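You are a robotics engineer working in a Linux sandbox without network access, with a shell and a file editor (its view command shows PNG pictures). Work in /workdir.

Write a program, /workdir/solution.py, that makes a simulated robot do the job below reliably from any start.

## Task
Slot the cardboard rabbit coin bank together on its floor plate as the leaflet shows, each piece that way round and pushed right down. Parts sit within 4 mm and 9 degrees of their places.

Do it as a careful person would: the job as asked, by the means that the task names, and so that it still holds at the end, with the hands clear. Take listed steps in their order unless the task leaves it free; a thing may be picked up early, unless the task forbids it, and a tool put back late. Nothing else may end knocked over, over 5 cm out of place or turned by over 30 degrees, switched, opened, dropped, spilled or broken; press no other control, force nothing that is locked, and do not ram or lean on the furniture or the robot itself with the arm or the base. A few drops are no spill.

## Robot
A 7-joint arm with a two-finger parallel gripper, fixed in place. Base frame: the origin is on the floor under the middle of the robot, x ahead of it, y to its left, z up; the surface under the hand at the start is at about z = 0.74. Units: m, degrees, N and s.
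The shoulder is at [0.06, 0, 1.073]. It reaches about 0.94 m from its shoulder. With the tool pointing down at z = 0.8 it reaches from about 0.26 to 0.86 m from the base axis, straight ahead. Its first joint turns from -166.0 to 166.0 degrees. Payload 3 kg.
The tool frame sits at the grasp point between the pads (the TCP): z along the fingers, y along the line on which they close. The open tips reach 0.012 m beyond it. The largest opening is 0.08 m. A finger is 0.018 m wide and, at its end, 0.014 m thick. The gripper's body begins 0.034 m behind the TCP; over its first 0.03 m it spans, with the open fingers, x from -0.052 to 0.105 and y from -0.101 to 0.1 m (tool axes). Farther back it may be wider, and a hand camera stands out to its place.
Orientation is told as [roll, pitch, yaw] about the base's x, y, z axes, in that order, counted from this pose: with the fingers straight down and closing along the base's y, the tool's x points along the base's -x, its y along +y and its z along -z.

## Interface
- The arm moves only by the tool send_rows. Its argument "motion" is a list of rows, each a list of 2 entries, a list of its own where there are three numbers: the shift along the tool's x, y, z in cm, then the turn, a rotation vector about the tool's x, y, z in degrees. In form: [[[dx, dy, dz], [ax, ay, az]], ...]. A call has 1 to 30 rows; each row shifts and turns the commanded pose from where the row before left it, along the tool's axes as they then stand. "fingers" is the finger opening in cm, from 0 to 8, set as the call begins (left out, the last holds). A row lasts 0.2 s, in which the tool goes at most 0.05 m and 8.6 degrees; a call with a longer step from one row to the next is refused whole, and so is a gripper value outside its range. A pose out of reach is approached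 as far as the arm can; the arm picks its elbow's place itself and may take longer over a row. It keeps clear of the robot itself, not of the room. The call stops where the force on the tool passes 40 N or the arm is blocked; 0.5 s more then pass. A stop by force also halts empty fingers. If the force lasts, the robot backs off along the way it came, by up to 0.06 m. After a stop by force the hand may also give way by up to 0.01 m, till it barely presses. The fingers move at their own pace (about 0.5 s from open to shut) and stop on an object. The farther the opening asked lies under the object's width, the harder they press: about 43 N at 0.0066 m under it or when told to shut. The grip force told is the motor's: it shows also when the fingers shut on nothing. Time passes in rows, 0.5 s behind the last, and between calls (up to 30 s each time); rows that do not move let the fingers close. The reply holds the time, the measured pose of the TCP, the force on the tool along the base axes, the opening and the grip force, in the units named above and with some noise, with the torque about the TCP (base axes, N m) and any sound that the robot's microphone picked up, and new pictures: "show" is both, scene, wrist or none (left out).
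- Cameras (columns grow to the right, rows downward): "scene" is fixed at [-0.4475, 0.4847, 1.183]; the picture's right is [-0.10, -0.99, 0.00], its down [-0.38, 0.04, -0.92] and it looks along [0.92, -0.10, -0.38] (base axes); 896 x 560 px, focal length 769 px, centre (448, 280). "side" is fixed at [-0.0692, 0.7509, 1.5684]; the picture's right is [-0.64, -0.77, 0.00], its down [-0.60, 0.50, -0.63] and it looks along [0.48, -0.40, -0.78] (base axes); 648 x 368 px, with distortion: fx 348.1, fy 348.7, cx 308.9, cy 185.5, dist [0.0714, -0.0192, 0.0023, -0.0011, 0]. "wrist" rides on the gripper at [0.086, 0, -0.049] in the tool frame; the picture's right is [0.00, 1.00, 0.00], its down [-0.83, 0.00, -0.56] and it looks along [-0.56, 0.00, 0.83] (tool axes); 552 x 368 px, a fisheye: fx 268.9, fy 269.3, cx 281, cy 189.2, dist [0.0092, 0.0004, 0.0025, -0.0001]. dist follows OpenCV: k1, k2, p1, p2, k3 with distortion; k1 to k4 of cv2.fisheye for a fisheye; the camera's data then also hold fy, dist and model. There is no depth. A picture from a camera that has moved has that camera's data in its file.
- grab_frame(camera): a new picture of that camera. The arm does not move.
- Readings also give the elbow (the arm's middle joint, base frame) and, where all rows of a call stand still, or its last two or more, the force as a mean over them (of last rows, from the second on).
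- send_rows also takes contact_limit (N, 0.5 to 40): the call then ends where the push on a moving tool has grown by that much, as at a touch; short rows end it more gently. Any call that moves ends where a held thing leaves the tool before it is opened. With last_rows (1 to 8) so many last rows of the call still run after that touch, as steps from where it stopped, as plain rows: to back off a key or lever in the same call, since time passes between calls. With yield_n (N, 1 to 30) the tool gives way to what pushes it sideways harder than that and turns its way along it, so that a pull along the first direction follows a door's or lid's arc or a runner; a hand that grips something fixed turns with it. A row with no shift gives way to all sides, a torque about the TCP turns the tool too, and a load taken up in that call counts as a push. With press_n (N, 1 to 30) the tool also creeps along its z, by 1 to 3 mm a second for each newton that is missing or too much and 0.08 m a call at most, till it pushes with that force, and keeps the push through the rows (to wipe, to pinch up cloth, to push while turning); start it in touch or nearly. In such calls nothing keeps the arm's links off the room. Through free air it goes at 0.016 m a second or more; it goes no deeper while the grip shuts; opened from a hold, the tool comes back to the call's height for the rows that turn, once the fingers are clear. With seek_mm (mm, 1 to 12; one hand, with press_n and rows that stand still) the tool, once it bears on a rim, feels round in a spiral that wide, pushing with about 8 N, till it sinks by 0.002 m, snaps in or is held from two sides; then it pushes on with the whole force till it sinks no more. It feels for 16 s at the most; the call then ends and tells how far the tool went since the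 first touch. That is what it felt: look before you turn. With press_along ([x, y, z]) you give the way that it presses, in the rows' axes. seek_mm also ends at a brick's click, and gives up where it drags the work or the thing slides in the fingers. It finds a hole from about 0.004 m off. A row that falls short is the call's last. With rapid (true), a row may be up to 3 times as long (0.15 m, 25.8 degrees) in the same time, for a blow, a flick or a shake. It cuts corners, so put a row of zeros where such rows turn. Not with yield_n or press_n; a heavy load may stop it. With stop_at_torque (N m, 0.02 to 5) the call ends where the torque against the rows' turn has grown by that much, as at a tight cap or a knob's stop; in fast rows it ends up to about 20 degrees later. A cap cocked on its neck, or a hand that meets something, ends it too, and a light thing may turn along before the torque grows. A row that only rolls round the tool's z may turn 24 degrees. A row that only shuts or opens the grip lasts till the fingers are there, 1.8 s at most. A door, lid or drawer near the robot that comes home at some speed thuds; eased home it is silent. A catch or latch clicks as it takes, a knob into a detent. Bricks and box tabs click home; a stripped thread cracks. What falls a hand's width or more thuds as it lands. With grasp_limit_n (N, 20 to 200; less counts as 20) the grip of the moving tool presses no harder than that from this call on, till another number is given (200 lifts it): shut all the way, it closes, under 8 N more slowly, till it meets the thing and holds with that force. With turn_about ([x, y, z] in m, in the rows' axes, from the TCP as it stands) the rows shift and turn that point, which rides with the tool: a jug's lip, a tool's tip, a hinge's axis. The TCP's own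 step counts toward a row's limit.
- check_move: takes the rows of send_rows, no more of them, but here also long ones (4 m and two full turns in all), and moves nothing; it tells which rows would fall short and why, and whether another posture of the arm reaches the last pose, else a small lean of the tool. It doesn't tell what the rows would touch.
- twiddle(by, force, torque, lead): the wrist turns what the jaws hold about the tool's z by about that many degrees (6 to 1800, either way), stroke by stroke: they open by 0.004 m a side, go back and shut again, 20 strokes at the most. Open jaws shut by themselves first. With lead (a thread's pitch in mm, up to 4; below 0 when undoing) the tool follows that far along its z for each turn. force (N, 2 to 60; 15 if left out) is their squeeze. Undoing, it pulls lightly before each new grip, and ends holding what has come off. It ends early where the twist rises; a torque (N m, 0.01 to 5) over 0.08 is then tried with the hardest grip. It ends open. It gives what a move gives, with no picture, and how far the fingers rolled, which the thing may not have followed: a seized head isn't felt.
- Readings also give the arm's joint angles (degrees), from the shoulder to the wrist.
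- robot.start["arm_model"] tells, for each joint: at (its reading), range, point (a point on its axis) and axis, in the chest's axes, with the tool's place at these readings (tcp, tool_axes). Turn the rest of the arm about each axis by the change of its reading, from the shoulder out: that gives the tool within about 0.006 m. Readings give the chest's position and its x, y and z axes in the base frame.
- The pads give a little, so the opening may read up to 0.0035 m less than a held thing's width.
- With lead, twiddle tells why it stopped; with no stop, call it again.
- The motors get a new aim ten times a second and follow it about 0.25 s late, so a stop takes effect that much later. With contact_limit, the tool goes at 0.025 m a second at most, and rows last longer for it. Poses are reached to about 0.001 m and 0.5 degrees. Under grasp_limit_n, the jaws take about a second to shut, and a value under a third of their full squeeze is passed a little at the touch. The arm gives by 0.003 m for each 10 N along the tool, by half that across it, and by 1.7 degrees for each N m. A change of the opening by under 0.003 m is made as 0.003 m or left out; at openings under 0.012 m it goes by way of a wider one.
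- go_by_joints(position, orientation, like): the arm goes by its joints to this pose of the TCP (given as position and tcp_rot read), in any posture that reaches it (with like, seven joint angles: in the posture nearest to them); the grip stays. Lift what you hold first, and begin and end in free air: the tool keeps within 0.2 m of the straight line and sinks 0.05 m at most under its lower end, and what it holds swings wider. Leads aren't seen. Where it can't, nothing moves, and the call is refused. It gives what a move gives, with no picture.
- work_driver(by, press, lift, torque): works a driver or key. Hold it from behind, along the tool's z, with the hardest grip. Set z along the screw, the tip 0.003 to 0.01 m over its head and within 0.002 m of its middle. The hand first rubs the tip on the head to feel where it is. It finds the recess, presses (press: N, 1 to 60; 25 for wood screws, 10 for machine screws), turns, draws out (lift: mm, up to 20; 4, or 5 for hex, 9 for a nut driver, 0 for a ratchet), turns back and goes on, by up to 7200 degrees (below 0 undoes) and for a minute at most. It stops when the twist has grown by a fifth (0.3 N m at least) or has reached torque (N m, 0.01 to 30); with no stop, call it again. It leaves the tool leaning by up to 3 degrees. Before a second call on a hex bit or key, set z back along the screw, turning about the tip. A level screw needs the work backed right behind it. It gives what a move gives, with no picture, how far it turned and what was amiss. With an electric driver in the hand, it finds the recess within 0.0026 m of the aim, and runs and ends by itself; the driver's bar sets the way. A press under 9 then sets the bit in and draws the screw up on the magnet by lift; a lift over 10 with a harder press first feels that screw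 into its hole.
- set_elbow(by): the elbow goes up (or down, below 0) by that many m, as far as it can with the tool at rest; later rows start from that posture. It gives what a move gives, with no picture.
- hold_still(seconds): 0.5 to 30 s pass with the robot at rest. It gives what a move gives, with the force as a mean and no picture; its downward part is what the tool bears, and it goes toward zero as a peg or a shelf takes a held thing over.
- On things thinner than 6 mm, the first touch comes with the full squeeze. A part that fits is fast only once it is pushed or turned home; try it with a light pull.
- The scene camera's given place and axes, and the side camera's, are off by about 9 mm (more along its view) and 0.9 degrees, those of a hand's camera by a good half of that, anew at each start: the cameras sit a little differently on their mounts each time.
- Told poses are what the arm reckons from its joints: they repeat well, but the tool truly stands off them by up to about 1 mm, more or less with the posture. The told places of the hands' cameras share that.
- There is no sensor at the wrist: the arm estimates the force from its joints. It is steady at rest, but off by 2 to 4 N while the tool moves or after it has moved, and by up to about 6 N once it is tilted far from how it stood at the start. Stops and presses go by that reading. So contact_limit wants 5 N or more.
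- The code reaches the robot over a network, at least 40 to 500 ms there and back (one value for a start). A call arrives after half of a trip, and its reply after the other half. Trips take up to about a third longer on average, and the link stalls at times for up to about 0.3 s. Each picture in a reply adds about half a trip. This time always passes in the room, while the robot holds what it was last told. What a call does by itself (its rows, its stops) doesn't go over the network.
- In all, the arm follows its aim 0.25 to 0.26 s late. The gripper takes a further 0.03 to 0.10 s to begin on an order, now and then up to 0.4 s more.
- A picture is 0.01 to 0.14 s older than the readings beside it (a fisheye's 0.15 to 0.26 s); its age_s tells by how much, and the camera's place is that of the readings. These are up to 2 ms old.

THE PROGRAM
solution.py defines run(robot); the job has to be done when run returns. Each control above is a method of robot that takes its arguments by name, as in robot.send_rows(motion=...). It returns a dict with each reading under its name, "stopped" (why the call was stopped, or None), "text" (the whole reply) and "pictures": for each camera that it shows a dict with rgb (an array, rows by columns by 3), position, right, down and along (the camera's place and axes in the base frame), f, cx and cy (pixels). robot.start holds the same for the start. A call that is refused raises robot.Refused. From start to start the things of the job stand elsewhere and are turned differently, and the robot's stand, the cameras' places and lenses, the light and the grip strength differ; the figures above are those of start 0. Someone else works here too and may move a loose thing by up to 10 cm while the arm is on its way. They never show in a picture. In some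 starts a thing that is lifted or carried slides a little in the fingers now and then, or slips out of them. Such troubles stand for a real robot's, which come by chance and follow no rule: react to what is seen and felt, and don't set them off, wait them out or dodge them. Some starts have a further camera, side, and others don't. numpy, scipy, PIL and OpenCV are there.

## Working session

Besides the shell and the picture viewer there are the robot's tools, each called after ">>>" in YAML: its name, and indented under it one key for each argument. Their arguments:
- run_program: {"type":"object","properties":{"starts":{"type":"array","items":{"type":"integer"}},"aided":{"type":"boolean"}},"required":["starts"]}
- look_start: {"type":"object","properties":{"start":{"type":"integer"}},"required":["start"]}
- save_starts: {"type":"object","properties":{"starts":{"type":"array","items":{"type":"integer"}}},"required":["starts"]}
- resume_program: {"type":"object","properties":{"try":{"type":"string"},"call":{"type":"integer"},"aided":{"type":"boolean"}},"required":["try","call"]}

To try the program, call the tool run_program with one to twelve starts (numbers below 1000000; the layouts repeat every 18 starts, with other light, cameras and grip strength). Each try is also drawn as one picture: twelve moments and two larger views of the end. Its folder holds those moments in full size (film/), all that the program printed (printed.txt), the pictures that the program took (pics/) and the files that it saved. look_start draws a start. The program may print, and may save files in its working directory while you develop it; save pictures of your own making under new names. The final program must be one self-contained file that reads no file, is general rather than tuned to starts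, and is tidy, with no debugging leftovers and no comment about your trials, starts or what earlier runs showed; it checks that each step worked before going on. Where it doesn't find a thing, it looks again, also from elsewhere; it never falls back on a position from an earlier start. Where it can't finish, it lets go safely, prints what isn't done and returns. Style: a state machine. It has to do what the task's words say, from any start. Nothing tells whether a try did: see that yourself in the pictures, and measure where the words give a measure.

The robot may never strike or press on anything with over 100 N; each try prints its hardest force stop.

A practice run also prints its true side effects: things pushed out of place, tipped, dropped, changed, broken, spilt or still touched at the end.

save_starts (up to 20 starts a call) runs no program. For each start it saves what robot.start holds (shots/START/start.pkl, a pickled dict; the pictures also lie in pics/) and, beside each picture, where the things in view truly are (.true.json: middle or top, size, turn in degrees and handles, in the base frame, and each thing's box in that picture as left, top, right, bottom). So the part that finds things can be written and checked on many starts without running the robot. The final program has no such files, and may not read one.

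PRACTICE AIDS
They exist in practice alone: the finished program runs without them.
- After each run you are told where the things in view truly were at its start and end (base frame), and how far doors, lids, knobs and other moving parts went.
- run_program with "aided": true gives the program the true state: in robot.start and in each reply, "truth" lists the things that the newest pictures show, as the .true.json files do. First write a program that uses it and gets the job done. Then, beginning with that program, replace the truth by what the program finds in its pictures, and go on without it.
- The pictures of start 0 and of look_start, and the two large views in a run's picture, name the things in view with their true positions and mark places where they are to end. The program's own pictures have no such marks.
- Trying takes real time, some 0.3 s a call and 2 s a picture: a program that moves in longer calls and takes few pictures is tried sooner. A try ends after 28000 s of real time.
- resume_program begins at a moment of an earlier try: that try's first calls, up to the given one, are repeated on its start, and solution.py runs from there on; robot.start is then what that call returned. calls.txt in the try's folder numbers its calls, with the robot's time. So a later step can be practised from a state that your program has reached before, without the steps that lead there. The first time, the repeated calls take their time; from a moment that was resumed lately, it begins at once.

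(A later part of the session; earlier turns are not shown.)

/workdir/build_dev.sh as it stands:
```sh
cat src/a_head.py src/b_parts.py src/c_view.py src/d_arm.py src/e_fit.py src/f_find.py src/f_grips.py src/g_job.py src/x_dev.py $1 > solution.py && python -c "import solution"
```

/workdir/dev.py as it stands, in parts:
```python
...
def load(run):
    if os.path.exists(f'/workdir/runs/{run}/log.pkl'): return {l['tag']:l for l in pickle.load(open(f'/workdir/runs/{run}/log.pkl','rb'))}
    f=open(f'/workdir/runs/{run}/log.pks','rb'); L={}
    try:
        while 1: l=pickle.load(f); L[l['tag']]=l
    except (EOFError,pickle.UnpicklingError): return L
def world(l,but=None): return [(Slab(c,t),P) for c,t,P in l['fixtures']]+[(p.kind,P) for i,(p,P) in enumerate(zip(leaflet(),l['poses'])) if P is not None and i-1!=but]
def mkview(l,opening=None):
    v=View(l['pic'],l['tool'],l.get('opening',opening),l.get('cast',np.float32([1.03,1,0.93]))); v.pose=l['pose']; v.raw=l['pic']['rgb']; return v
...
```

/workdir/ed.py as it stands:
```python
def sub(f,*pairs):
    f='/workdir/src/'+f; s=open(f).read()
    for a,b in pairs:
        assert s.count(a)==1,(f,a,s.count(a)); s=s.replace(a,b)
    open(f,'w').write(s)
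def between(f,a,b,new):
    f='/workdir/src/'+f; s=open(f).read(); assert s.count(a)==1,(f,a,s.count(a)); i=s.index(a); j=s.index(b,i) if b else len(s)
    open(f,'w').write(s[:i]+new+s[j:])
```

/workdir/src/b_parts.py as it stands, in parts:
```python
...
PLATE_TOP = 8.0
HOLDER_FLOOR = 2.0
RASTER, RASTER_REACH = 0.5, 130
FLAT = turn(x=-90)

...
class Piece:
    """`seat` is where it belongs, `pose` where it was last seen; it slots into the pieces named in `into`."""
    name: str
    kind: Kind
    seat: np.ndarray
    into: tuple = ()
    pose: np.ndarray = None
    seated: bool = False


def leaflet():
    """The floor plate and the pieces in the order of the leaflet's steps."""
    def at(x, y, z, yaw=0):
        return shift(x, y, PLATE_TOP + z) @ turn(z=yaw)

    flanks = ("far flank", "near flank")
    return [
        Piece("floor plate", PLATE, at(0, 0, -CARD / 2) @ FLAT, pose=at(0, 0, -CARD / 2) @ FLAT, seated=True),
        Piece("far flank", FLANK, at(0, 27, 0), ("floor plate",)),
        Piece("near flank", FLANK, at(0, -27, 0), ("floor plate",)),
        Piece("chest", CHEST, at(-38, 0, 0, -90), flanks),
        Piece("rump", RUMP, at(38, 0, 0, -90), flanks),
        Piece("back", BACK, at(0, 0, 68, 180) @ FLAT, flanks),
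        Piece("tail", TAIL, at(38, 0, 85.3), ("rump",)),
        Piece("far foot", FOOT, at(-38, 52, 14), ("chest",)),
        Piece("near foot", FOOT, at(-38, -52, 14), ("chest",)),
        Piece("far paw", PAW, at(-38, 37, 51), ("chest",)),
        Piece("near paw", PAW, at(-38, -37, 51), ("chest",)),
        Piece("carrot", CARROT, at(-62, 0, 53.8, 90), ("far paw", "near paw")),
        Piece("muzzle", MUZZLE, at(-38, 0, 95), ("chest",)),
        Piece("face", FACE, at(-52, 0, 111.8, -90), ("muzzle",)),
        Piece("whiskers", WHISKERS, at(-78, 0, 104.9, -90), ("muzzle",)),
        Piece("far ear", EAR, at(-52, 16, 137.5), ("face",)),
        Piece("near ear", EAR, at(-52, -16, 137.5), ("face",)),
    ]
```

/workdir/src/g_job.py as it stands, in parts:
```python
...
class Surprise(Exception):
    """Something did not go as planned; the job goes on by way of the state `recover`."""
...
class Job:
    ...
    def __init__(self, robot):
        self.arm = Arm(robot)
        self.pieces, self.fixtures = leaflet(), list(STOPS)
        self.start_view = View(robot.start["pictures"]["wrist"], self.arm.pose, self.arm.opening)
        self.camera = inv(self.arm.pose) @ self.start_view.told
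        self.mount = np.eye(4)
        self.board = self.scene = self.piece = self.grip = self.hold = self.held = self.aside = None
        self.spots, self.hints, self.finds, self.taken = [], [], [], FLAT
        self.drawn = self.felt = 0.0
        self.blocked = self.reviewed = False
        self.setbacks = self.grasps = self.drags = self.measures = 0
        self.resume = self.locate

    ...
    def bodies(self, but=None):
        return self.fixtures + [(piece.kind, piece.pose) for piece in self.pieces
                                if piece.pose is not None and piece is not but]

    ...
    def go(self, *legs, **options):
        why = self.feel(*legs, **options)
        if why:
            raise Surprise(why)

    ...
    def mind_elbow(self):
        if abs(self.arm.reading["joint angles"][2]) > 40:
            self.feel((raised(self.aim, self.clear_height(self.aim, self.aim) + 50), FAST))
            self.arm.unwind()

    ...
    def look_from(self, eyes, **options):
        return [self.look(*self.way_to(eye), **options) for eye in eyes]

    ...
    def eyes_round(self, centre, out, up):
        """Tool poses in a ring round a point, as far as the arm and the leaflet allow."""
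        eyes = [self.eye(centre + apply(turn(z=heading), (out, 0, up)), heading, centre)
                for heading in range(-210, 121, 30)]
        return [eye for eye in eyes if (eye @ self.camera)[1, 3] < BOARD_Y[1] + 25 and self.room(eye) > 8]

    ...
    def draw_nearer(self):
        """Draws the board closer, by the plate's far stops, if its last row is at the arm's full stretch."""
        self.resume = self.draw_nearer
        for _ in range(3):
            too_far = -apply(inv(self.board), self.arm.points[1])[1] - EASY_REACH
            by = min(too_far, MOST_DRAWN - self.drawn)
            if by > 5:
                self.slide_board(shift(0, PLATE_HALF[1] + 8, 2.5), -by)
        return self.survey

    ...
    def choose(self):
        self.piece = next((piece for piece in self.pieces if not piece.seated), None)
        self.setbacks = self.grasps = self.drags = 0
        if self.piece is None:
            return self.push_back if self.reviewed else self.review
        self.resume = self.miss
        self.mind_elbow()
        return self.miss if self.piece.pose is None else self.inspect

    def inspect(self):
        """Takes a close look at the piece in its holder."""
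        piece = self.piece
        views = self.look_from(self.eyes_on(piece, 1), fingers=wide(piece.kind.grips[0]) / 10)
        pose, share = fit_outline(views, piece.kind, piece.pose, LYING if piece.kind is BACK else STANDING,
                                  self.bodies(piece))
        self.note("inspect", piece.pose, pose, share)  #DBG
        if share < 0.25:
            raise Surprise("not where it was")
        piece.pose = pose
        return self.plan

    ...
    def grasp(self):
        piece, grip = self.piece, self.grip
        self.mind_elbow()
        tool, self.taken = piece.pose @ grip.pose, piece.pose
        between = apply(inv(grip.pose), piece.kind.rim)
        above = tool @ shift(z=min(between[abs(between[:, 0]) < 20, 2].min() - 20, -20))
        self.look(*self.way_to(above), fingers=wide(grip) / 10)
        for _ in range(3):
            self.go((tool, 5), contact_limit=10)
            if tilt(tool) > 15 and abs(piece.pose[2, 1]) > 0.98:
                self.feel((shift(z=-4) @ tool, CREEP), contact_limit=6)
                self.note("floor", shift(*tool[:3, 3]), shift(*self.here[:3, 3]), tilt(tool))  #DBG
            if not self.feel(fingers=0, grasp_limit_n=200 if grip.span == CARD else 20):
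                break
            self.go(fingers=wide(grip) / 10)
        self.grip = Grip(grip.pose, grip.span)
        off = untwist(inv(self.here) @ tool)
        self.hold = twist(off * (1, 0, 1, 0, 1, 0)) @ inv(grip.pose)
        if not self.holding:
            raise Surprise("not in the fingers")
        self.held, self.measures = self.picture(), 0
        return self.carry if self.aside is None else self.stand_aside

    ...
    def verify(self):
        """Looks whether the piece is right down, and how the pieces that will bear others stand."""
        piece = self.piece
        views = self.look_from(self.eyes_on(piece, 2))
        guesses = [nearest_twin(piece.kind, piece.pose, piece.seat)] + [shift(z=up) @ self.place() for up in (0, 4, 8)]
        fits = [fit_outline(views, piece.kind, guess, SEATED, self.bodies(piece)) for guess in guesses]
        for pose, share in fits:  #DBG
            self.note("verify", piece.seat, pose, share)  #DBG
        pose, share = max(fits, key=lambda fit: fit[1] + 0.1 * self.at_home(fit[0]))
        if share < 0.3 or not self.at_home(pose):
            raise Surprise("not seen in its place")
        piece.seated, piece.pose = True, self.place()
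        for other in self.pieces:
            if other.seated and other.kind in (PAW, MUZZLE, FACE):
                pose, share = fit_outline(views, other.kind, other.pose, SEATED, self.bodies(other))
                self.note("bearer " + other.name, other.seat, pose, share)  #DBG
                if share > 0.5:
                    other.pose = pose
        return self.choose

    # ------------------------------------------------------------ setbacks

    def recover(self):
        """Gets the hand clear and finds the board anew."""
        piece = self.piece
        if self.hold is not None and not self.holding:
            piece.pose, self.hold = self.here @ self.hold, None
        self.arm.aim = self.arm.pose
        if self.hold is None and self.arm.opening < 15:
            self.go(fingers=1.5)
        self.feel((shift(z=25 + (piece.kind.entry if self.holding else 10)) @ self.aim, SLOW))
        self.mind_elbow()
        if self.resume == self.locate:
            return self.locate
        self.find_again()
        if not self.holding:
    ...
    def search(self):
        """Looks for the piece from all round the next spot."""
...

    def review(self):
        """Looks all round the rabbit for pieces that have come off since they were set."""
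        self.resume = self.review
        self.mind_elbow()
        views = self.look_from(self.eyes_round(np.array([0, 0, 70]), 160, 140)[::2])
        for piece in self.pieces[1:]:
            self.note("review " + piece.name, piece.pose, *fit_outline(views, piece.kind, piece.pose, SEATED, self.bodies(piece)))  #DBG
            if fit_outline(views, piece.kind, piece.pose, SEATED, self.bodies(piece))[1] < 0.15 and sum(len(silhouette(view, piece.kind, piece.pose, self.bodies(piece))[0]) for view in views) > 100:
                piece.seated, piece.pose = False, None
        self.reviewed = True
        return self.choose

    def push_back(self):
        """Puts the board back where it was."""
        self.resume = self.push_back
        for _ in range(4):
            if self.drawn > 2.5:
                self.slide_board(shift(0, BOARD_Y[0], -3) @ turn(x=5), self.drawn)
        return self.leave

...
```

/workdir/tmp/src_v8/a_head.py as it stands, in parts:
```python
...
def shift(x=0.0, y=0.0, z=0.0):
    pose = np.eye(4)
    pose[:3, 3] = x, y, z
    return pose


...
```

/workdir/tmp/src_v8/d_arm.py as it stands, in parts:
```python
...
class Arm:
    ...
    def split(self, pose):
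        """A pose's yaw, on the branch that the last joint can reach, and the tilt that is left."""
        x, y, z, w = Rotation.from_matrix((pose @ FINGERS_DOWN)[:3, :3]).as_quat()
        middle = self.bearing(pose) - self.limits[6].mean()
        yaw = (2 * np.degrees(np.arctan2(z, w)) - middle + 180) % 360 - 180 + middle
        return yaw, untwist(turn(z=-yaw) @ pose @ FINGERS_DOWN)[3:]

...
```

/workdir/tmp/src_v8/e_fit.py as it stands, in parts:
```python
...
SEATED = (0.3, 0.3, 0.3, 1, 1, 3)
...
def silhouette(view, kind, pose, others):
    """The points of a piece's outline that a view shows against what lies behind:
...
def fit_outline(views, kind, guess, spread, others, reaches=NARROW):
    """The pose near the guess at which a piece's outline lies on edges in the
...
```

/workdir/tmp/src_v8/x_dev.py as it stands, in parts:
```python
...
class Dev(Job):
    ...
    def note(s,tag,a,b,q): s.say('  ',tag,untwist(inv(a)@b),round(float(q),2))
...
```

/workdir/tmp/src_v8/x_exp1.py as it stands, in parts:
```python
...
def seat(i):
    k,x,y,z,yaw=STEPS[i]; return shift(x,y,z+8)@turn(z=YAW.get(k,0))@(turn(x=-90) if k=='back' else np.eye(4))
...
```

```bash
cd /workdir && for r in runs/039_start4* runs/031_start4* runs/030_start4*; do echo -n "${r##*start}: "; grep "== carry\|alike\|measured\|held thing left\|== stand_aside" $r/log.txt | awk '/== carry/{p=$3" "$4} /alike/{a=$NF} /measured/{gsub(/ at .*/,""); gsub(/share /,""); gsub(/  */," "); sub(/ measured/,""); if(p!~/back|whisk/) printf "| %s a%s%s ",p,a,$0} /held thing/{printf "| DROP %s ",p} /stand_aside/{printf "ASIDE "} END{print ""}'; done
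```

```text
424: | far ear a0.56 [-0.4 1.3 -0.1] 0.91 | near ear a0.56 [-0.5 0.6 -0.4] 0.96 
425: | near flank a0.23 [-0.9 -0.4 0.1] 0.87 | near flank a0.62 [21.5 8.9 9.1] 0.90 | near flank a0.62 call 24 {'show': 'wrist'} t 232.8 F [0.3, -1.8, -2.1] w 0.0 27.4 j [-22.9, 82.1, 76.0, 108.8, -37.6, 49.7, -74.8] STOP stopped in row 21: the held thing left the tool; the commanded pose is now the one  | DROP near flank | near flank a0.62 call 8 {'contact_limit': 10} t 1042.4 F [0.4, -0.3, -0.3] w 0.0797 0.0 j [88.6, 28.3, -21.2, 142.6, 53.2, 9.7, -26.0] STOP stopped in row 8: the force on the tool passed its limit 
426: | near flank a0.0 [-1.6 28.6 -6.2] 0.89 | tail  a-0.33 [ 0.2 2.8 -2.1] 0.94 | carrot  a0.12 [ 0.3 3.4 -2.7] 0.88 | near ear a0.36 [-0.6 0.1 -0.1] 0.96 
427: | far ear a0.62 [-0.7 -0.5 -0.3] 0.97 | near ear a0.67 [-0.4 -0.4 -0.3] 0.98 
428: | far flank a-0.13 [0.1 2.5 0.1] 0.95 | chest  a-0.03 [ 0.6 6.2 -0.2] 0.78 | near ear a0.67 [0.1 2.3 0.4] 0.90 
429: | far paw a-0.22 [ 0.7 2.4 -2.5] 0.87 | far ear a0.54 [ 0.1 -0.6 -0.3] 0.99 | near ear a0.4 [-0.1 0.1 -0. ] 0.97 
430: | near flank a0.33 [-0.4 -0.2 -0.5] 0.93 | muzzle  a0.68 [ 0.1 0.2 -0.1] 0.93 | far ear a0.42 [-0.4 0.2 -0.1] 0.84 | near ear a0.52 [-0.2 0.1 -0. ] 0.81 
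431: | far ear a0.44 [-0. -0.1 -0.1] 1.00 | near ear a0.52 [ 0. -0.4 -0.4] 1.00 
432: | far paw a-0.09 [ 0.8 8.6 -12. ] 1.00 | far ear a0.49 [ 0.2 -1.8 -0.2] 0.96 | near ear a0.56 [-0.6 -2. 0. ] 0.95 
433: | far ear a0.37 [-1. 0.2 -0.1] 0.84 | near ear a0.41 [-0.2 0. -0.2] 0.82 
434: | far ear a0.69 [ 0.1 -0.9 -0.4] 0.91 | near ear a0.65 [-0.1 -0.9 -0.5] 0.91 
435: | near ear a0.7 [ 0.3 -0.3 -0.3] 0.98 
412: | near flank a0.47 [-0.8 5.2 0.1] 0.68 | far ear a0.54 [ 0.3 3.5 -0.6] 0.90 | near ear a0.56 [-0.1 3.1 -0.3] 0.92 
413: | far ear a0.59 [-0.2 -0.9 -0.1] 0.94 | near ear a0.51 [ 0.1 -1. -0.3] 0.92 | near ear a0.93 call 27 {} t 771.5 F [0.6, -0.5, 0.6] w 0.0795 0.1 j [46.9, 28.4, -2.5, 130.9, 1.8, 36.1, -2.3] STOP stopped in row 21: the force on the tool passed its limit 
414: | far flank a0.18 [-0.6 0.9 0.2] 0.91 | far ear a0.66 [-0.4 0.5 -0.2] 0.98 | near ear a0.68 [-0.2 0.6 0. ] 0.98 ASIDE ASIDE ASIDE ASIDE 
415: | far foot a-0.15 [-0.9 2.4 -0.4] 1.00 | face  a0.22 [ 1.1 6.2 -11.5] 0.99 | far ear a0.57 [-0.2 0.3 -0.3] 0.97 | near ear a0.64 [-0.4 0.1 -0.3] 0.99 
416: | far paw a-0.04 [-0.1 0.3 10.7] 0.50 | far ear a0.68 [-1.3 -0.2 1.2] 0.85 | near ear a0.69 [-1.7 -0.4 1.8] 0.84 
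417: | rump  a-0.06 [-0.3 4.8 -0. ] 0.73 | far ear a0.35 [-0.6 2.1 0.4] 0.81 | near ear a0.39 [-0.6 -0.8 -0.1] 0.85 
418: | far ear a0.33 [-0.1 0.9 -0.2] 0.88 | near ear a0.41 [ 0.5 0.3 -0.6] 0.88 | near ear a0.92 call 27 {} t 755.1 F [-1.1, 0.4, 0.2] w 0.0797 0.1 j [51.1, 26.7, -0.6, 134.5, 3.3, 34.0, 2.7] STOP stopped in row 12: the force on the tool passed its limit | near ear a0.92 call 22 {} t 768.7 F [-1.3, -1.1, 0.5] w 0.0797 0.0 j [50.0, 28.1, 0.1, 131.4, 2.7, 35.9, 3.1] STOP stopped in row 14: the force on the tool passed its limit 
419: | near flank a0.24 [-0.2 0.2 0.1] 0.99 | far ear a0.43 [-0.5 0.1 0.5] 0.89 | near ear a0.44 [-0.7 1.2 0.5] 0.85 
420: | far ear a0.66 [-0.5 -0.3 0.2] 0.89 | near ear a0.68 [ 0.1 0.3 -0.2] 0.91 
421: | near ear a0.68 [-0.4 -0.3 -0. ] 0.92 
422: | far ear a0.51 [-0.4 0.1 -0.2] 1.00 | near ear a0.47 [-0.3 -0.5 -0.1] 0.99 
423: | tail  a-0.34 [-1.1 1.3 -2.4] 0.90 | near foot a0.97 call 20 {'show': 'wrist'} t 408.3 F [1.0, 0.6, 0.1] w 0.0 18.2 j [36.1, 21.2, 26.6, 114.6, -38.1, 61.0, -49.8] STOP stopped in row 12: the held thing left the tool; the commanded pose is now the one ['heard: thud'] | DROP near foot 
400: | near flank a0.26 [-0.6 0.4 0.2] 0.98 ASIDE ASIDE 
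401: | near flank a0.3 [-1.1 0.9 0. ] 0.89 | far ear a0.44 [-0.3 1. -0.2] 0.94 | near ear a0.45 [-0.6 1. -0.1] 0.96 
402: ASIDE ASIDE ASIDE 
403: ASIDE ASIDE ASIDE ASIDE ASIDE 
404: ASIDE | muzzle  a0.46 [ 0.1 -0.5 -0. ] 0.99 | far ear a0.18 [-0.3 -0.7 -0.3] 0.97 | near ear a0.09 [ 0.1 -0.4 -0.3] 0.97 
405: ASIDE ASIDE ASIDE ASIDE ASIDE ASIDE 
410: ASIDE | near ear a0.61 [-0.4 0.3 0.1] 0.77 
411: ASIDE ASIDE ASIDE ASIDE | muzzle  a0.61 [0.1 0.7 0.1] 0.94 | far ear a0.48 [ 0.2 -0.3 -0.3] 0.96 | near ear a0.52 [-0.4 -0.3 -0. ] 0.94 
```

```bash
cd /workdir && cat > t_al.py <<'E'
import glob,re,collections,numpy as np
rows=[]; ok=collections.defaultdict(list)
for f in sorted(glob.glob('runs/0[23]*/log.txt')):
    p=None;a=None;first=True;n=0
    for l in open(f):
        if l.startswith('== grasp'): n=0
        if l.startswith('== carry'): p=l.split(None,2)[2].strip(); a=None
        m=re.search(r'alike .* (\S+)$',l)
        if m:
            a=float(m.group(1)); n+=1
            if n==1 and a>=0.7: ok[p.split()[-1]].append(a)
        if l.startswith('== insert'): a=None
        m=re.search(r'measured \[(.*?)\] share (\S+)',l)
        if m and a is not None and n==1:
            v=np.array(m.group(1).split(),float); rows.append((p.split()[-1],a,np.hypot(v[0],v[1])+0.5*abs(v[2]),f[5:17]))
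for k in sorted({r[0] for r in rows}):
    print(k,'passed',len(ok[k]),'min/med',np.round(np.percentile(ok[k],[5,50]),2) if ok[k] else '')
    print('   moved',sorted([r[1] for r in rows if r[0]==k and r[2]>4]))
    print('   2.5-4',sorted([r[1] for r in rows if r[0]==k and 2.5<r[2]<=4]))
    print('   still',np.round(np.percentile([r[1] for r in rows if r[0]==k and r[2]<=2.5] or [9],[0,5,10,25,50,100]),2),sum(r[0]==k and r[2]<=2.5 for r in rows))
E
python t_al.py
```

```text
back passed 2 min/med [0.74 0.79]
   moved []
   2.5-4 []
   still [0.41 0.42 0.43 0.47 0.53 0.65] 2
carrot passed 37 min/med [0.92 0.96]
   moved [0.02, 0.12, 0.16]
   2.5-4 []
   still [9. 9. 9. 9. 9. 9.] 0
chest passed 45 min/med [0.88 0.92]
   moved [-0.12, -0.06, -0.04, -0.03, -0.01]
   2.5-4 []
   still [9. 9. 9. 9. 9. 9.] 0
ear passed 12 min/med [0.7  0.74]
   moved [-0.08, -0.03, 0.37]
   2.5-4 [0.54, 0.56, 0.67, 0.69]
   still [0.01 0.28 0.35 0.43 0.52 0.7 ] 61
face passed 37 min/med [0.87 0.94]
   moved [-0.1, -0.05, 0.03, 0.22]
   2.5-4 []
   still [-0.01 -0.01 -0.01 -0.01 -0.01 -0.01] 1
flank passed 84 min/med [0.88 0.98]
   moved [-0.04, -0.02, 0.0, 0.02, 0.05, 0.47]
   2.5-4 [-0.13]
   still [0.18 0.19 0.2  0.23 0.26 0.57] 9
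foot passed 79 min/med [0.94 0.97]
   moved []
   2.5-4 [-0.15, -0.07, -0.02]
   still [-0.12 -0.11 -0.09 -0.05  0.15  0.4 ] 4
muzzle passed 34 min/med [0.72 0.84]
   moved []
   2.5-4 []
   still [0.44 0.44 0.45 0.5  0.62 0.68] 6
paw passed 78 min/med [0.85 0.91]
   moved [-0.09, -0.08, -0.08, -0.04, -0.03, -0.0, 0.04, 0.12, 0.62]
   2.5-4 [-0.22]
   still [9. 9. 9. 9. 9. 9.] 0
rump passed 41 min/med [0.89 0.96]
   moved [-0.07, -0.06, 0.03, 0.15]
   2.5-4 [-0.24]
   still [9. 9. 9. 9. 9. 9.] 0
tail passed 47 min/med [0.93 0.98]
   moved [-0.28, -0.19, -0.08]
   2.5-4 [-0.34, -0.33]
   still [9. 9. 9. 9. 9. 9.] 0
whiskers passed 13 min/med [0.8  0.83]
   moved []
   2.5-4 [0.68]
   still [9. 9. 9. 9. 9. 9.] 0
```

```bash
cd /workdir && ls runs/039_start426 runs/039_start426/film | head -50; ls runs/039_start426/pics | tail -3; tail -3 runs/039_start426/calls.txt; cat t_eps.py | head -20; python - <<'E'
import json,glob
f=sorted(glob.glob('start0/pics/*')); print(f)
f=sorted(glob.glob('shots/*/pics/*scene.true.json'))[0]; print(open(f).read()[:1200])
E
```

```text
runs/039_start426:
calls.txt
film
film.png
log.pks
log.txt
pics
printed.txt
solution.py

runs/039_start426/film:
00_0s.png
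01_31s.png
02_100s.png
03_134s.png
04_185s.png
05_233s.png
06_328s.png
07_387s.png
08_547s.png
09_648s.png
10_822s.png
11_873s.png
302_wrist.png
303_wrist.json
303_wrist.png
262 865.4 s send_rows
263 868.5 s send_rows
264 872.5 s send_rows
from dev import *
import re,sys
NAME={'flank':'rabbit flank','chest':'rabbit chest','rump':'rabbit rump','back':'slotted rabbit back','tail':'rabbit tail','foot':'hind foot','paw':'front paw','carrot':'rabbit carrot','muzzle':'rabbit muzzle','face':'rabbit face','whiskers':'whisker piece','ear':'rabbit ear'}
os.makedirs('tmp/eps',exist_ok=True)
for run in sorted(sum((glob.glob('runs/%s*'%a) for a in sys.argv[1:]),[])):
    L=load(run[5:]); groups=[]; cur=None
    for l in open(run+'/log.txt'):
        if l.startswith('== '): cur=[] if l.startswith('== search') else None; groups+=[cur] if cur is not None else []
        elif l.startswith('   pic') and cur is not None: cur.append(l[7:].strip())
    seen=[]
    for g in groups:
        if len(g)<2 or not L[g[-1]].get('truth'): continue
        ls=[L[t] for t in g]; l=ls[-1]; i=int(g[0].split()[0]); k=KIT[i].kind; v=mkview(l); B=l['pose']@inv(v.told@l['E'])
        others=[middle(p.kind,P) for n,(p,P) in enumerate(zip(KIT,l['poses'][1:])) if n!=i and p.kind is k]
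        T=[apply(B,1000*np.array(t['centre'])) for t in l['truth'] if t['name']==NAME[KIT[i].name.split()[-1]]]
        if not T: continue
        T=max(T,key=lambda c:min([norm(c-o) for o in others],default=0))
        spot=np.median([x['pose'][:2,3]+x['pose'][:2,2]*(20-x['pose'][2,3])/x['pose'][2,2] for x in ls],0)
        if abs(T[:2]-spot).max()>115 or any(n==i and norm(T-c)<5 for n,c in seen): continue
        if T[2]<4 and abs(T[0])<80 and -175<T[1]<-110: continue
['start0/pics/000_scene.json', 'start0/pics/000_scene.png', 'start0/pics/000_side.json', 'start0/pics/000_side.png', 'start0/pics/000_wrist.json', 'start0/pics/000_wrist.png']
{"time_s": 0.0, "things": [{"name": "rabbit flank", "centre": [0.341, 0.597, 0.789], "size": [0.116, 0.004, 0.081], "yaw": -45.0, "tilt": 0, "foot_top_z": [0.749, 0.829], "box": [217, 298, 306, 378]}, {"name": "rabbit flank", "centre": [0.238, 0.699, 0.789], "size": [0.116, 0.004, 0.081], "yaw": -45.0, "tilt": 0, "foot_top_z": [0.749, 0.829], "box": [82, 344, 199, 442]}, {"name": "rabbit chest", "centre": [0.599, 0.339, 0.804], "size": [0.126, 0.004, 0.11], "yaw": -45.0, "tilt": 0, "foot_top_z": [0.749, 0.859], "box": [437, 199, 492, 277]}, {"name": "rabbit rump", "centre": [0.698, 0.24, 0.797], "size": [0.086, 0.004, 0.096], "yaw": -45.0, "tilt": 0, "foot_top_z": [0.749, 0.845], "box": [502, 187, 535, 246]}, {"name": "hind foot", "centre": [0.185, 0.413, 0.763], "size": [0.06, 0.004, 0.028], "yaw": -45.0, "tilt": 0, "foot_top_z": [0.749, 0.777], "box": [426, 404, 468, 445]}, {"name": "hind foot", "centre": [0.115, 0.484, 0.763], "size": [0.06, 0.004, 0.028], "yaw": -45.0, "tilt": 0, "foot_top_z": [0.749, 0.777], "box": [349, 452, 400, 500]}, {"name": "rabbit tail", "centre": [0.242, 0.469, 0.771], "size": [0.054, 0.004, 0.044], "yaw":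 -45.0, "tilt": 0, "foot_top_z": [0.749, 0.793]
```

View /workdir/runs/039_start426/film.png

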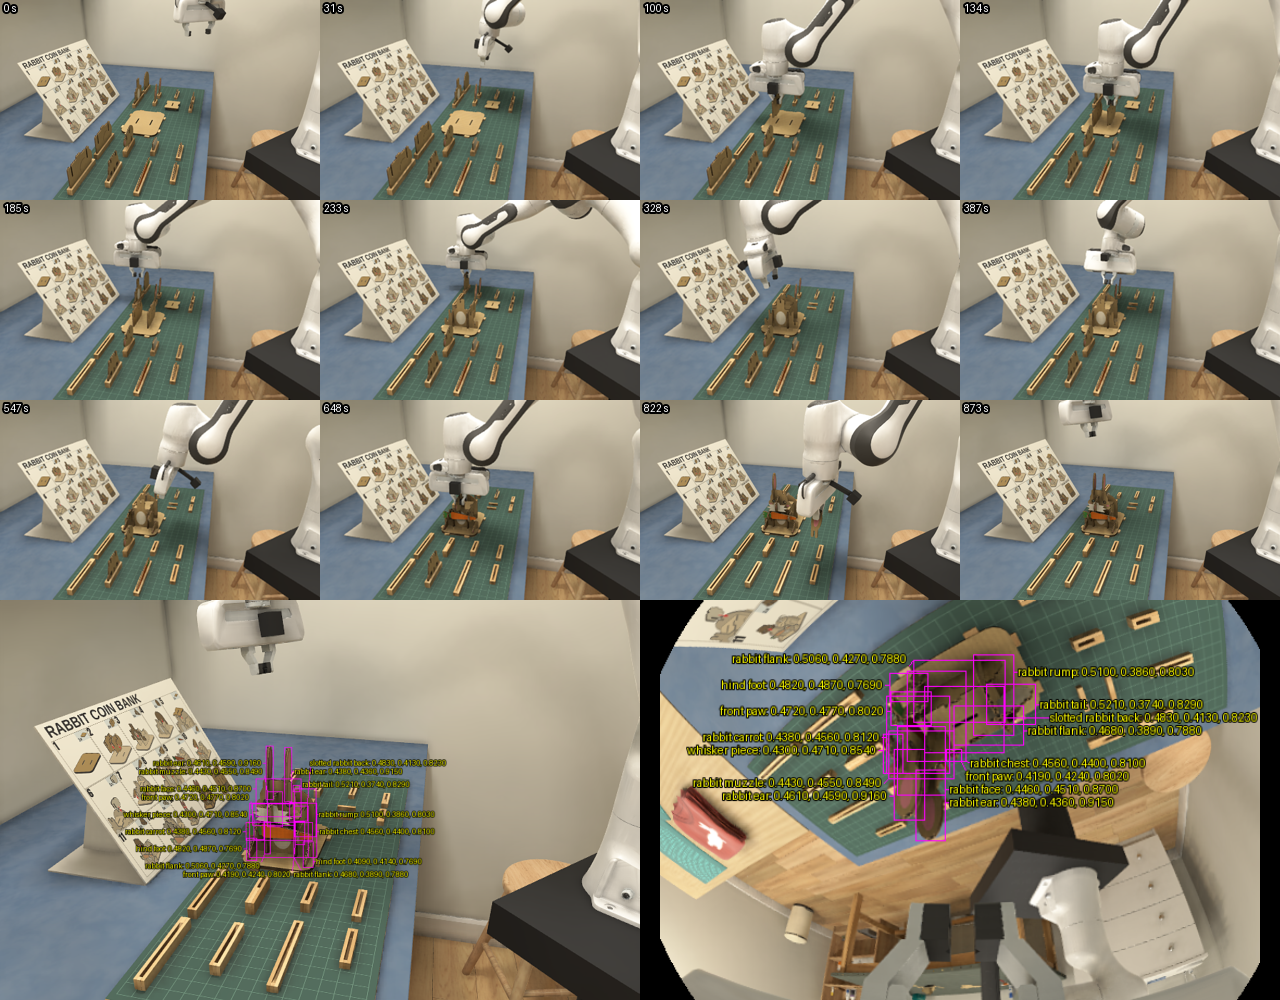

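```bash
cd /workdir && for r in runs/039_start4{24,26,27,28,29,30,31,32,33,34,35}; do echo -n "${r##*start}: "; grep "bearer muzzle" $r/log.txt | sed 's/.*\[//; s/\]//' | awk '{printf "%5.1f/%4.1f ",$6,$2}'; grep "review muzzle" $r/log.txt | sed 's/.*\[//; s/\]//' | awk '{printf " rev+ %5.1f ",$6}';  grep "review whiskers" $r/log.txt | sed 's/.*\[//; s/\]//' | awk '{printf " wh+ %4.1f %4.1f",$1,$6}'; echo; done; grep -A14 "== insert near ear" runs/039_start426/log.txt | cut -c1-150 | sed 's/ j \[.*//';  grep -A8 "== insert far ear" runs/039_start426/log.txt | cut -c1-150 | sed 's/ j \[.*//'
```

```text
424:   0.2/ 0.8   1.5/ 0.9   0.6/ 0.7   2.2/ 0.5  -2.6/ 0.8  rev+   0.3  wh+ -0.4 -0.5
426:  -0.0/ 0.4   0.6/ 0.2  -0.3/ 0.2   1.8/ 0.1  -4.4/ 0.5  rev+   0.6  wh+ -0.1 -3.6
427:   0.1/ 0.6   0.4/ 0.7   0.2/ 0.5   1.8/ 0.3  -0.4/ 0.3  rev+   0.1  wh+ -0.1 -0.9
428:   0.2/-0.6   0.9/-0.7  -0.6/-0.6  -0.2/-0.8  -5.1/-0.4  rev+   0.8  wh+  0.0 -3.2
429:  -0.2/ 0.8   0.9/ 0.8  -0.2/ 0.8   2.0/ 0.8  -3.2/ 0.9  rev+   0.2  wh+ -0.1 -3.1
430:  -0.2/ 0.6   1.4/ 0.4   0.3/ 0.6   1.0/ 0.3  -3.4/ 0.7  rev+   0.7  wh+ -0.3 -0.4
431:  -0.2/ 0.2   0.5/ 0.3  -0.0/ 0.3  -0.0/ 0.1  -2.4/ 0.3  rev+   0.4  wh+ -0.4 -2.2
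432:   0.3/ 0.2   0.2/ 0.1   0.3/ 0.4   1.0/ 0.2  -4.7/ 0.3  rev+   0.7  wh+ -0.0 -2.3
433:   0.9/-0.0  -0.5/-0.1   0.5/-0.1   3.2/-0.3  -0.3/-0.2  rev+   0.4  wh+ -0.1 -1.3
434:   0.1/ 0.4   0.7/ 0.4   0.1/ 0.5   2.0/ 0.1  -4.3/ 0.2  rev+   0.2  wh+ -0.0 -4.9
435:   0.2/-0.2   1.4/-0.0   0.2/-0.1   2.7/-0.3  -2.3/-0.2  rev+   0.1  wh+ -0.3 -0.9
== insert near ear
   call 30 {'contact_limit': 8} t 837.9 F [0.4, 0.0, 2.3] w 0.0036 34.2
   lower [  0.3   0.4 -11.3  -0.   -0.2   0. ] 11.3
   call 2 {} t 839.1 F [0.7, -0.2, -0.4] w 0.0036 33.5
   call 9 {'contact_limit': 8} t 841.6 F [0.8, 0.1, 5.3] w 0.0036 34.0
   lower [-0.3 -0.4  1.3  0.1  0.3 -0. ] -1.29
== release near ear
   call 1 {} t 842.5 F [-0.8, 0.3, 0.6] w 0.0036 34.4
   call 1 {'fingers': 0.85} t 843.7 F [0.5, -0.7, 0.1] w 0.009 0.1
   call 6 {} t 845.6 F [0.6, -0.4, 0.4] w 0.009 0.0
== verify near ear
   call 17 {'show': 'wrist'} t 850.0 F [0.4, -0.5, 1.5] w 0.009 0.0
   pic 15 verify0
   call 7 {'show': 'wrist'} t 852.2 F [1.6, -1.2, 0.9] w 0.009 0.0
   pic 15 verify1
== insert far ear
   call 30 {'contact_limit': 8} t 773.6 F [0.5, -0.2, -0.2] w 0.0036 34.3
   call 4 {'contact_limit': 8} t 775.2 F [0.0, 0.7, 6.1] w 0.0036 33.9
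   lower [ 0.4 -0.7  0.9 -0.1 -0.1  0.2] -0.85
== release far ear
   call 1 {} t 776.1 F [0.8, -1.1, 0.5] w 0.0036 34.3
   call 1 {'fingers': 0.85} t 777.2 F [1.0, -1.3, 0.3] w 0.009 0.1
   call 6 {} t 779.2 F [1.4, -1.0, 0.6] w 0.009 0.0
== verify far ear
```

```bash
cd /workdir && export OMP_NUM_THREADS=1 && cat > t_rev.py <<'E'
from dev import *
import sys
for run in sys.argv[1:]:
    L=load(run); tags=[t for t in L if t.split()[1].startswith('review')]
    if not tags: continue
    l=L[tags[-1]]; views=[mkview(L[t]) for t in tags]
    P=leaflet()
    for d in (shift(),shift(6,7,6),shift(-6,-7,6)):
        out=[]
        for i,p in enumerate(P[1:],1):
            others=world(l,i-1); pose=d@l['poses'][i]
            n=sum(len(silhouette(v,p.kind,pose,others)[0]) for v in views)
            out.append('%s %.2f'%(p.name.split()[-1][:2],fit_outline(views,p.kind,pose,SEATED,others)[1])+('/%d'%n if d[2,3]==0 else ''))
        print(run[-3:],' '.join(out))
    # really absent: the views that checked the piece before
    out=[]
    for i,p in enumerate(P[2:],2):
        tg=[t for t in L if t.split()[1].startswith('verify') and i-4<=int(t.split()[0])<=i-2]; ll=L[tg[-1]]
        out.append('%s %.2f'%(p.name.split()[-1][:2],fit_outline([mkview(L[t]) for t in tg],p.kind,p.seat,SEATED,world(ll,i-1))[1]))
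    print('  absent',' '.join(out))
E
python t_rev.py 039_start424 039_start430 039_start432
```

```text
424 fl 0.60/135 fl 0.76/205 ch 0.59/409 ru 0.75/364 ba 0.74/151 ta 0.53/273 fo 0.52/65 fo 0.47/142 pa 0.53/91 pa 0.53/202 ca 0.70/257 mu 0.64/259 fa 0.73/341 wh 0.35/193 ea 0.68/209 ea 0.40/274
424 fl 0.19 fl 0.16 ch 0.28 ru 0.22 ba 0.20 ta 0.10 fo 0.26 fo 0.18 pa 0.29 pa 0.30 ca 0.28 mu 0.16 fa 0.15 wh 0.29 ea 0.23 ea 0.20
424 fl 0.20 fl 0.25 ch 0.21 ru 0.15 ba 0.17 ta 0.16 fo 0.24 fo 0.14 pa 0.24 pa 0.15 ca 0.19 mu 0.20 fa 0.20 wh 0.22 ea 0.20 ea 0.20
  absent fl 0.07 ch 0.08 ru 0.07 ba 0.22 ta 0.06 fo 0.11 fo 0.07 pa 0.15 pa 0.02 ca 0.08 mu 0.11 fa 0.12 wh 0.13 ea 0.10 ea 0.10
430 fl 0.58/196 fl 0.73/227 ch 0.53/481 ru 0.72/455 ba 0.69/188 ta 0.58/340 fo 0.43/120 fo 0.36/150 pa 0.45/163 pa 0.47/205 ca 0.55/339 mu 0.57/347 fa 0.67/393 wh 0.28/283 ea 0.67/314 ea 0.51/343
430 fl 0.21 fl 0.14 ch 0.17 ru 0.18 ba 0.17 ta 0.10 fo 0.15 fo 0.17 pa 0.15 pa 0.27 ca 0.22 mu 0.13 fa 0.14 wh 0.25 ea 0.16 ea 0.14
430 fl 0.18 fl 0.23 ch 0.14 ru 0.13 ba 0.15 ta 0.12 fo 0.12 fo 0.13 pa 0.17 pa 0.07 ca 0.20 mu 0.18 fa 0.15 wh 0.20 ea 0.23 ea 0.22
  absent fl 0.07 ch 0.07 ru 0.05 ba 0.31 ta 0.06 fo 0.10 fo 0.06 pa 0.09 pa 0.04 ca 0.08 mu 0.09 fa 0.20 wh 0.16 ea 0.10 ea 0.10
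432 fl 0.54/198 fl 0.63/226 ch 0.51/486 ru 0.75/459 ba 0.67/191 ta 0.49/343 fo 0.35/126 fo 0.40/151 pa 0.40/163 pa 0.40/202 ca 0.55/330 mu 0.54/356 fa 0.61/397 wh 0.29/282 ea 0.56/348 ea 0.48/365
432 fl 0.18 fl 0.13 ch 0.15 ru 0.15 ba 0.17 ta 0.14 fo 0.14 fo 0.11 pa 0.19 pa 0.21 ca 0.24 mu 0.10 fa 0.16 wh 0.20 ea 0.15 ea 0.12
432 fl 0.15 fl 0.23 ch 0.14 ru 0.11 ba 0.16 ta 0.15 fo 0.10 fo 0.10 pa 0.10 pa 0.14 ca 0.17 mu 0.14 fa 0.14 wh 0.17 ea 0.22 ea 0.17
  absent fl 0.05 ch 0.07 ru 0.07 ba 0.21 ta 0.06 fo 0.07 fo 0.06 pa 0.10 pa 0.04 ca 0.08 mu 0.10 fa 0.11 wh 0.10 ea 0.08 ea 0.09
```

```bash
cd /workdir && export OMP_NUM_THREADS=1 && PYTHONPATH=. python - <<'E'
from ed import *
between('g_job.py','    def review(self):','    def push_back(self):','')
sub('g_job.py',
 ('self.blocked = self.reviewed = False','self.blocked = self.lost = False'),
 ('''        self.setbacks = self.grasps = self.drags = 0
        if self.piece is None:
            return self.push_back if self.reviewed else self.review
''','''        self.setbacks = self.grasps = self.drags = 0
        self.lost = False
        if self.piece is None:
            return self.push_back
'''),
 ('''        if not self.holding:
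            raise Surprise("not in the fingers")
''','''        if not self.holding:
            self.go(fingers=min(self.arm.opening + 12, 80) / 10)
            raise Surprise("not in the fingers")
'''),
 ('''                    other.pose = pose
        return self.choose
''','''                    other.pose = pose
        return self.review if self.lost else self.choose

    def review(self):
        """Looks all round the rabbit for a piece that has come off since it was set."""
        self.resume = self.review
        self.mind_elbow()
        views = self.look_from(self.eyes_round(np.array([0, 0, 70]), 160, 140)[::2])
        for piece in self.pieces[1:]:
            if piece.seated:  #DBG
                self.note("review " + piece.name, piece.pose, *fit_outline(views, piece.kind, piece.pose, SEATED, self.bodies(piece)))  #DBG
            if piece.seated and not piece.doubted:
                piece.doubted = fit_outline(views, piece.kind, piece.pose, SEATED, self.bodies(piece))[1] < 0.2
                if piece.doubted:
                    self.piece, self.resume, self.lost, piece.seated = piece, self.miss, True, False
                    return self.verify
        return self.choose if self.piece else self.leave
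'''),
 ('''        piece = self.piece
        last = FLAT if piece.pose is None else piece.pose
''','''        piece, self.lost = self.piece, True
        last = FLAT if piece.pose is None else piece.pose
'''),
 ('''        self.resume = self.push_back
        for _ in range(4):''','''        self.resume = self.leave if self.piece else self.review
        for _ in range(4):'''),
 ('''self.drawn)
        return self.leave
''','''self.drawn)
        return self.resume
'''))
sub('b_parts.py',
 ('''    """`seat` is where it belongs, `pose` where it was last seen; it slots into the pieces named in `into`."""''',
  '''    """`seat` is where it belongs, `pose` where it was last seen; it slots into the pieces named in `into`.
    It is `doubted` once it has been missed in its seat."""'''),
 ('    seated: bool = False\n','    seated: bool = False\n    doubted: bool = False\n'),
 ('at(-52, 16, 137.5)','at(-52, 16 + HEAD_SWAY, 137.5)'),('at(-52, -16, 137.5)','at(-52, -16 - HEAD_SWAY, 137.5)'),
 ('HOLDER_FLOOR = 2.0\n','HOLDER_FLOOR = 2.0\nHEAD_SWAY = 0.6  # the play in its slots lets the head lean this far toward an ear that is pushed in\n'))
E
sh build_dev.sh; sed -n '/def slide_board/,/def draw_nearer/p' src/g_job.py; grep -A40 "== push_back" runs/039_start429/log.txt | cut -c1-160 | sed 's/ j \[[^]]*\]//' | head -30
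```

```text
    def slide_board(self, edge, by):
        """Slides the board along its y, with the corners of both fingertips behind an edge."""
        way = np.sign(by)
        touch = edge @ upright(-90) @ shift(9 * way, 0, -12)
        behind = shift(y=-7 * way) @ touch
        self.look(*self.way_to(shift(z=30) @ behind), fingers=8)
        before = self.board
        self.go((behind, 4), contact_limit=10)
        self.feel((shift(y=by + 2.5 * way) @ touch, CREEP), contact_limit=22)
        off = shift(y=-7 * way) @ self.aim
        self.go((off, SLOW), (shift(z=30) @ off, SLOW))
        self.find_again()
        self.drawn += (inv(self.board) @ before)[1, 3]

    def draw_nearer(self):
== push_back 
   call 30 {'fingers': 8} t 788.8 F [0.3, 3.1, -2.0] w 0.0798 0.0  
   call 1 {'show': 'wrist', 'fingers': 8} t 789.6 F [0.3, 3.1, -2.1] w 0.0798 0.0  
   pic -1 push_back0
   call 8 {'contact_limit': 10} t 791.9 F [-0.5, 2.0, -1.4] w 0.0798 0.2  
   call 26 {'contact_limit': 22} t 797.7 F [-5.2, -4.5, -0.9] w 0.0798 0.0  
   call 5 {} t 799.3 F [0.6, 1.8, -0.2] w 0.0798 0.0  
   call 10 {'show': 'wrist'} t 801.9 F [0.5, 0.3, -1.5] w 0.0798 0.0  
   pic -1 push_back1
== leave 
   call 2 {} t 803.4 F [0.4, 1.8, -1.5] w 0.0798 0.1  
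```

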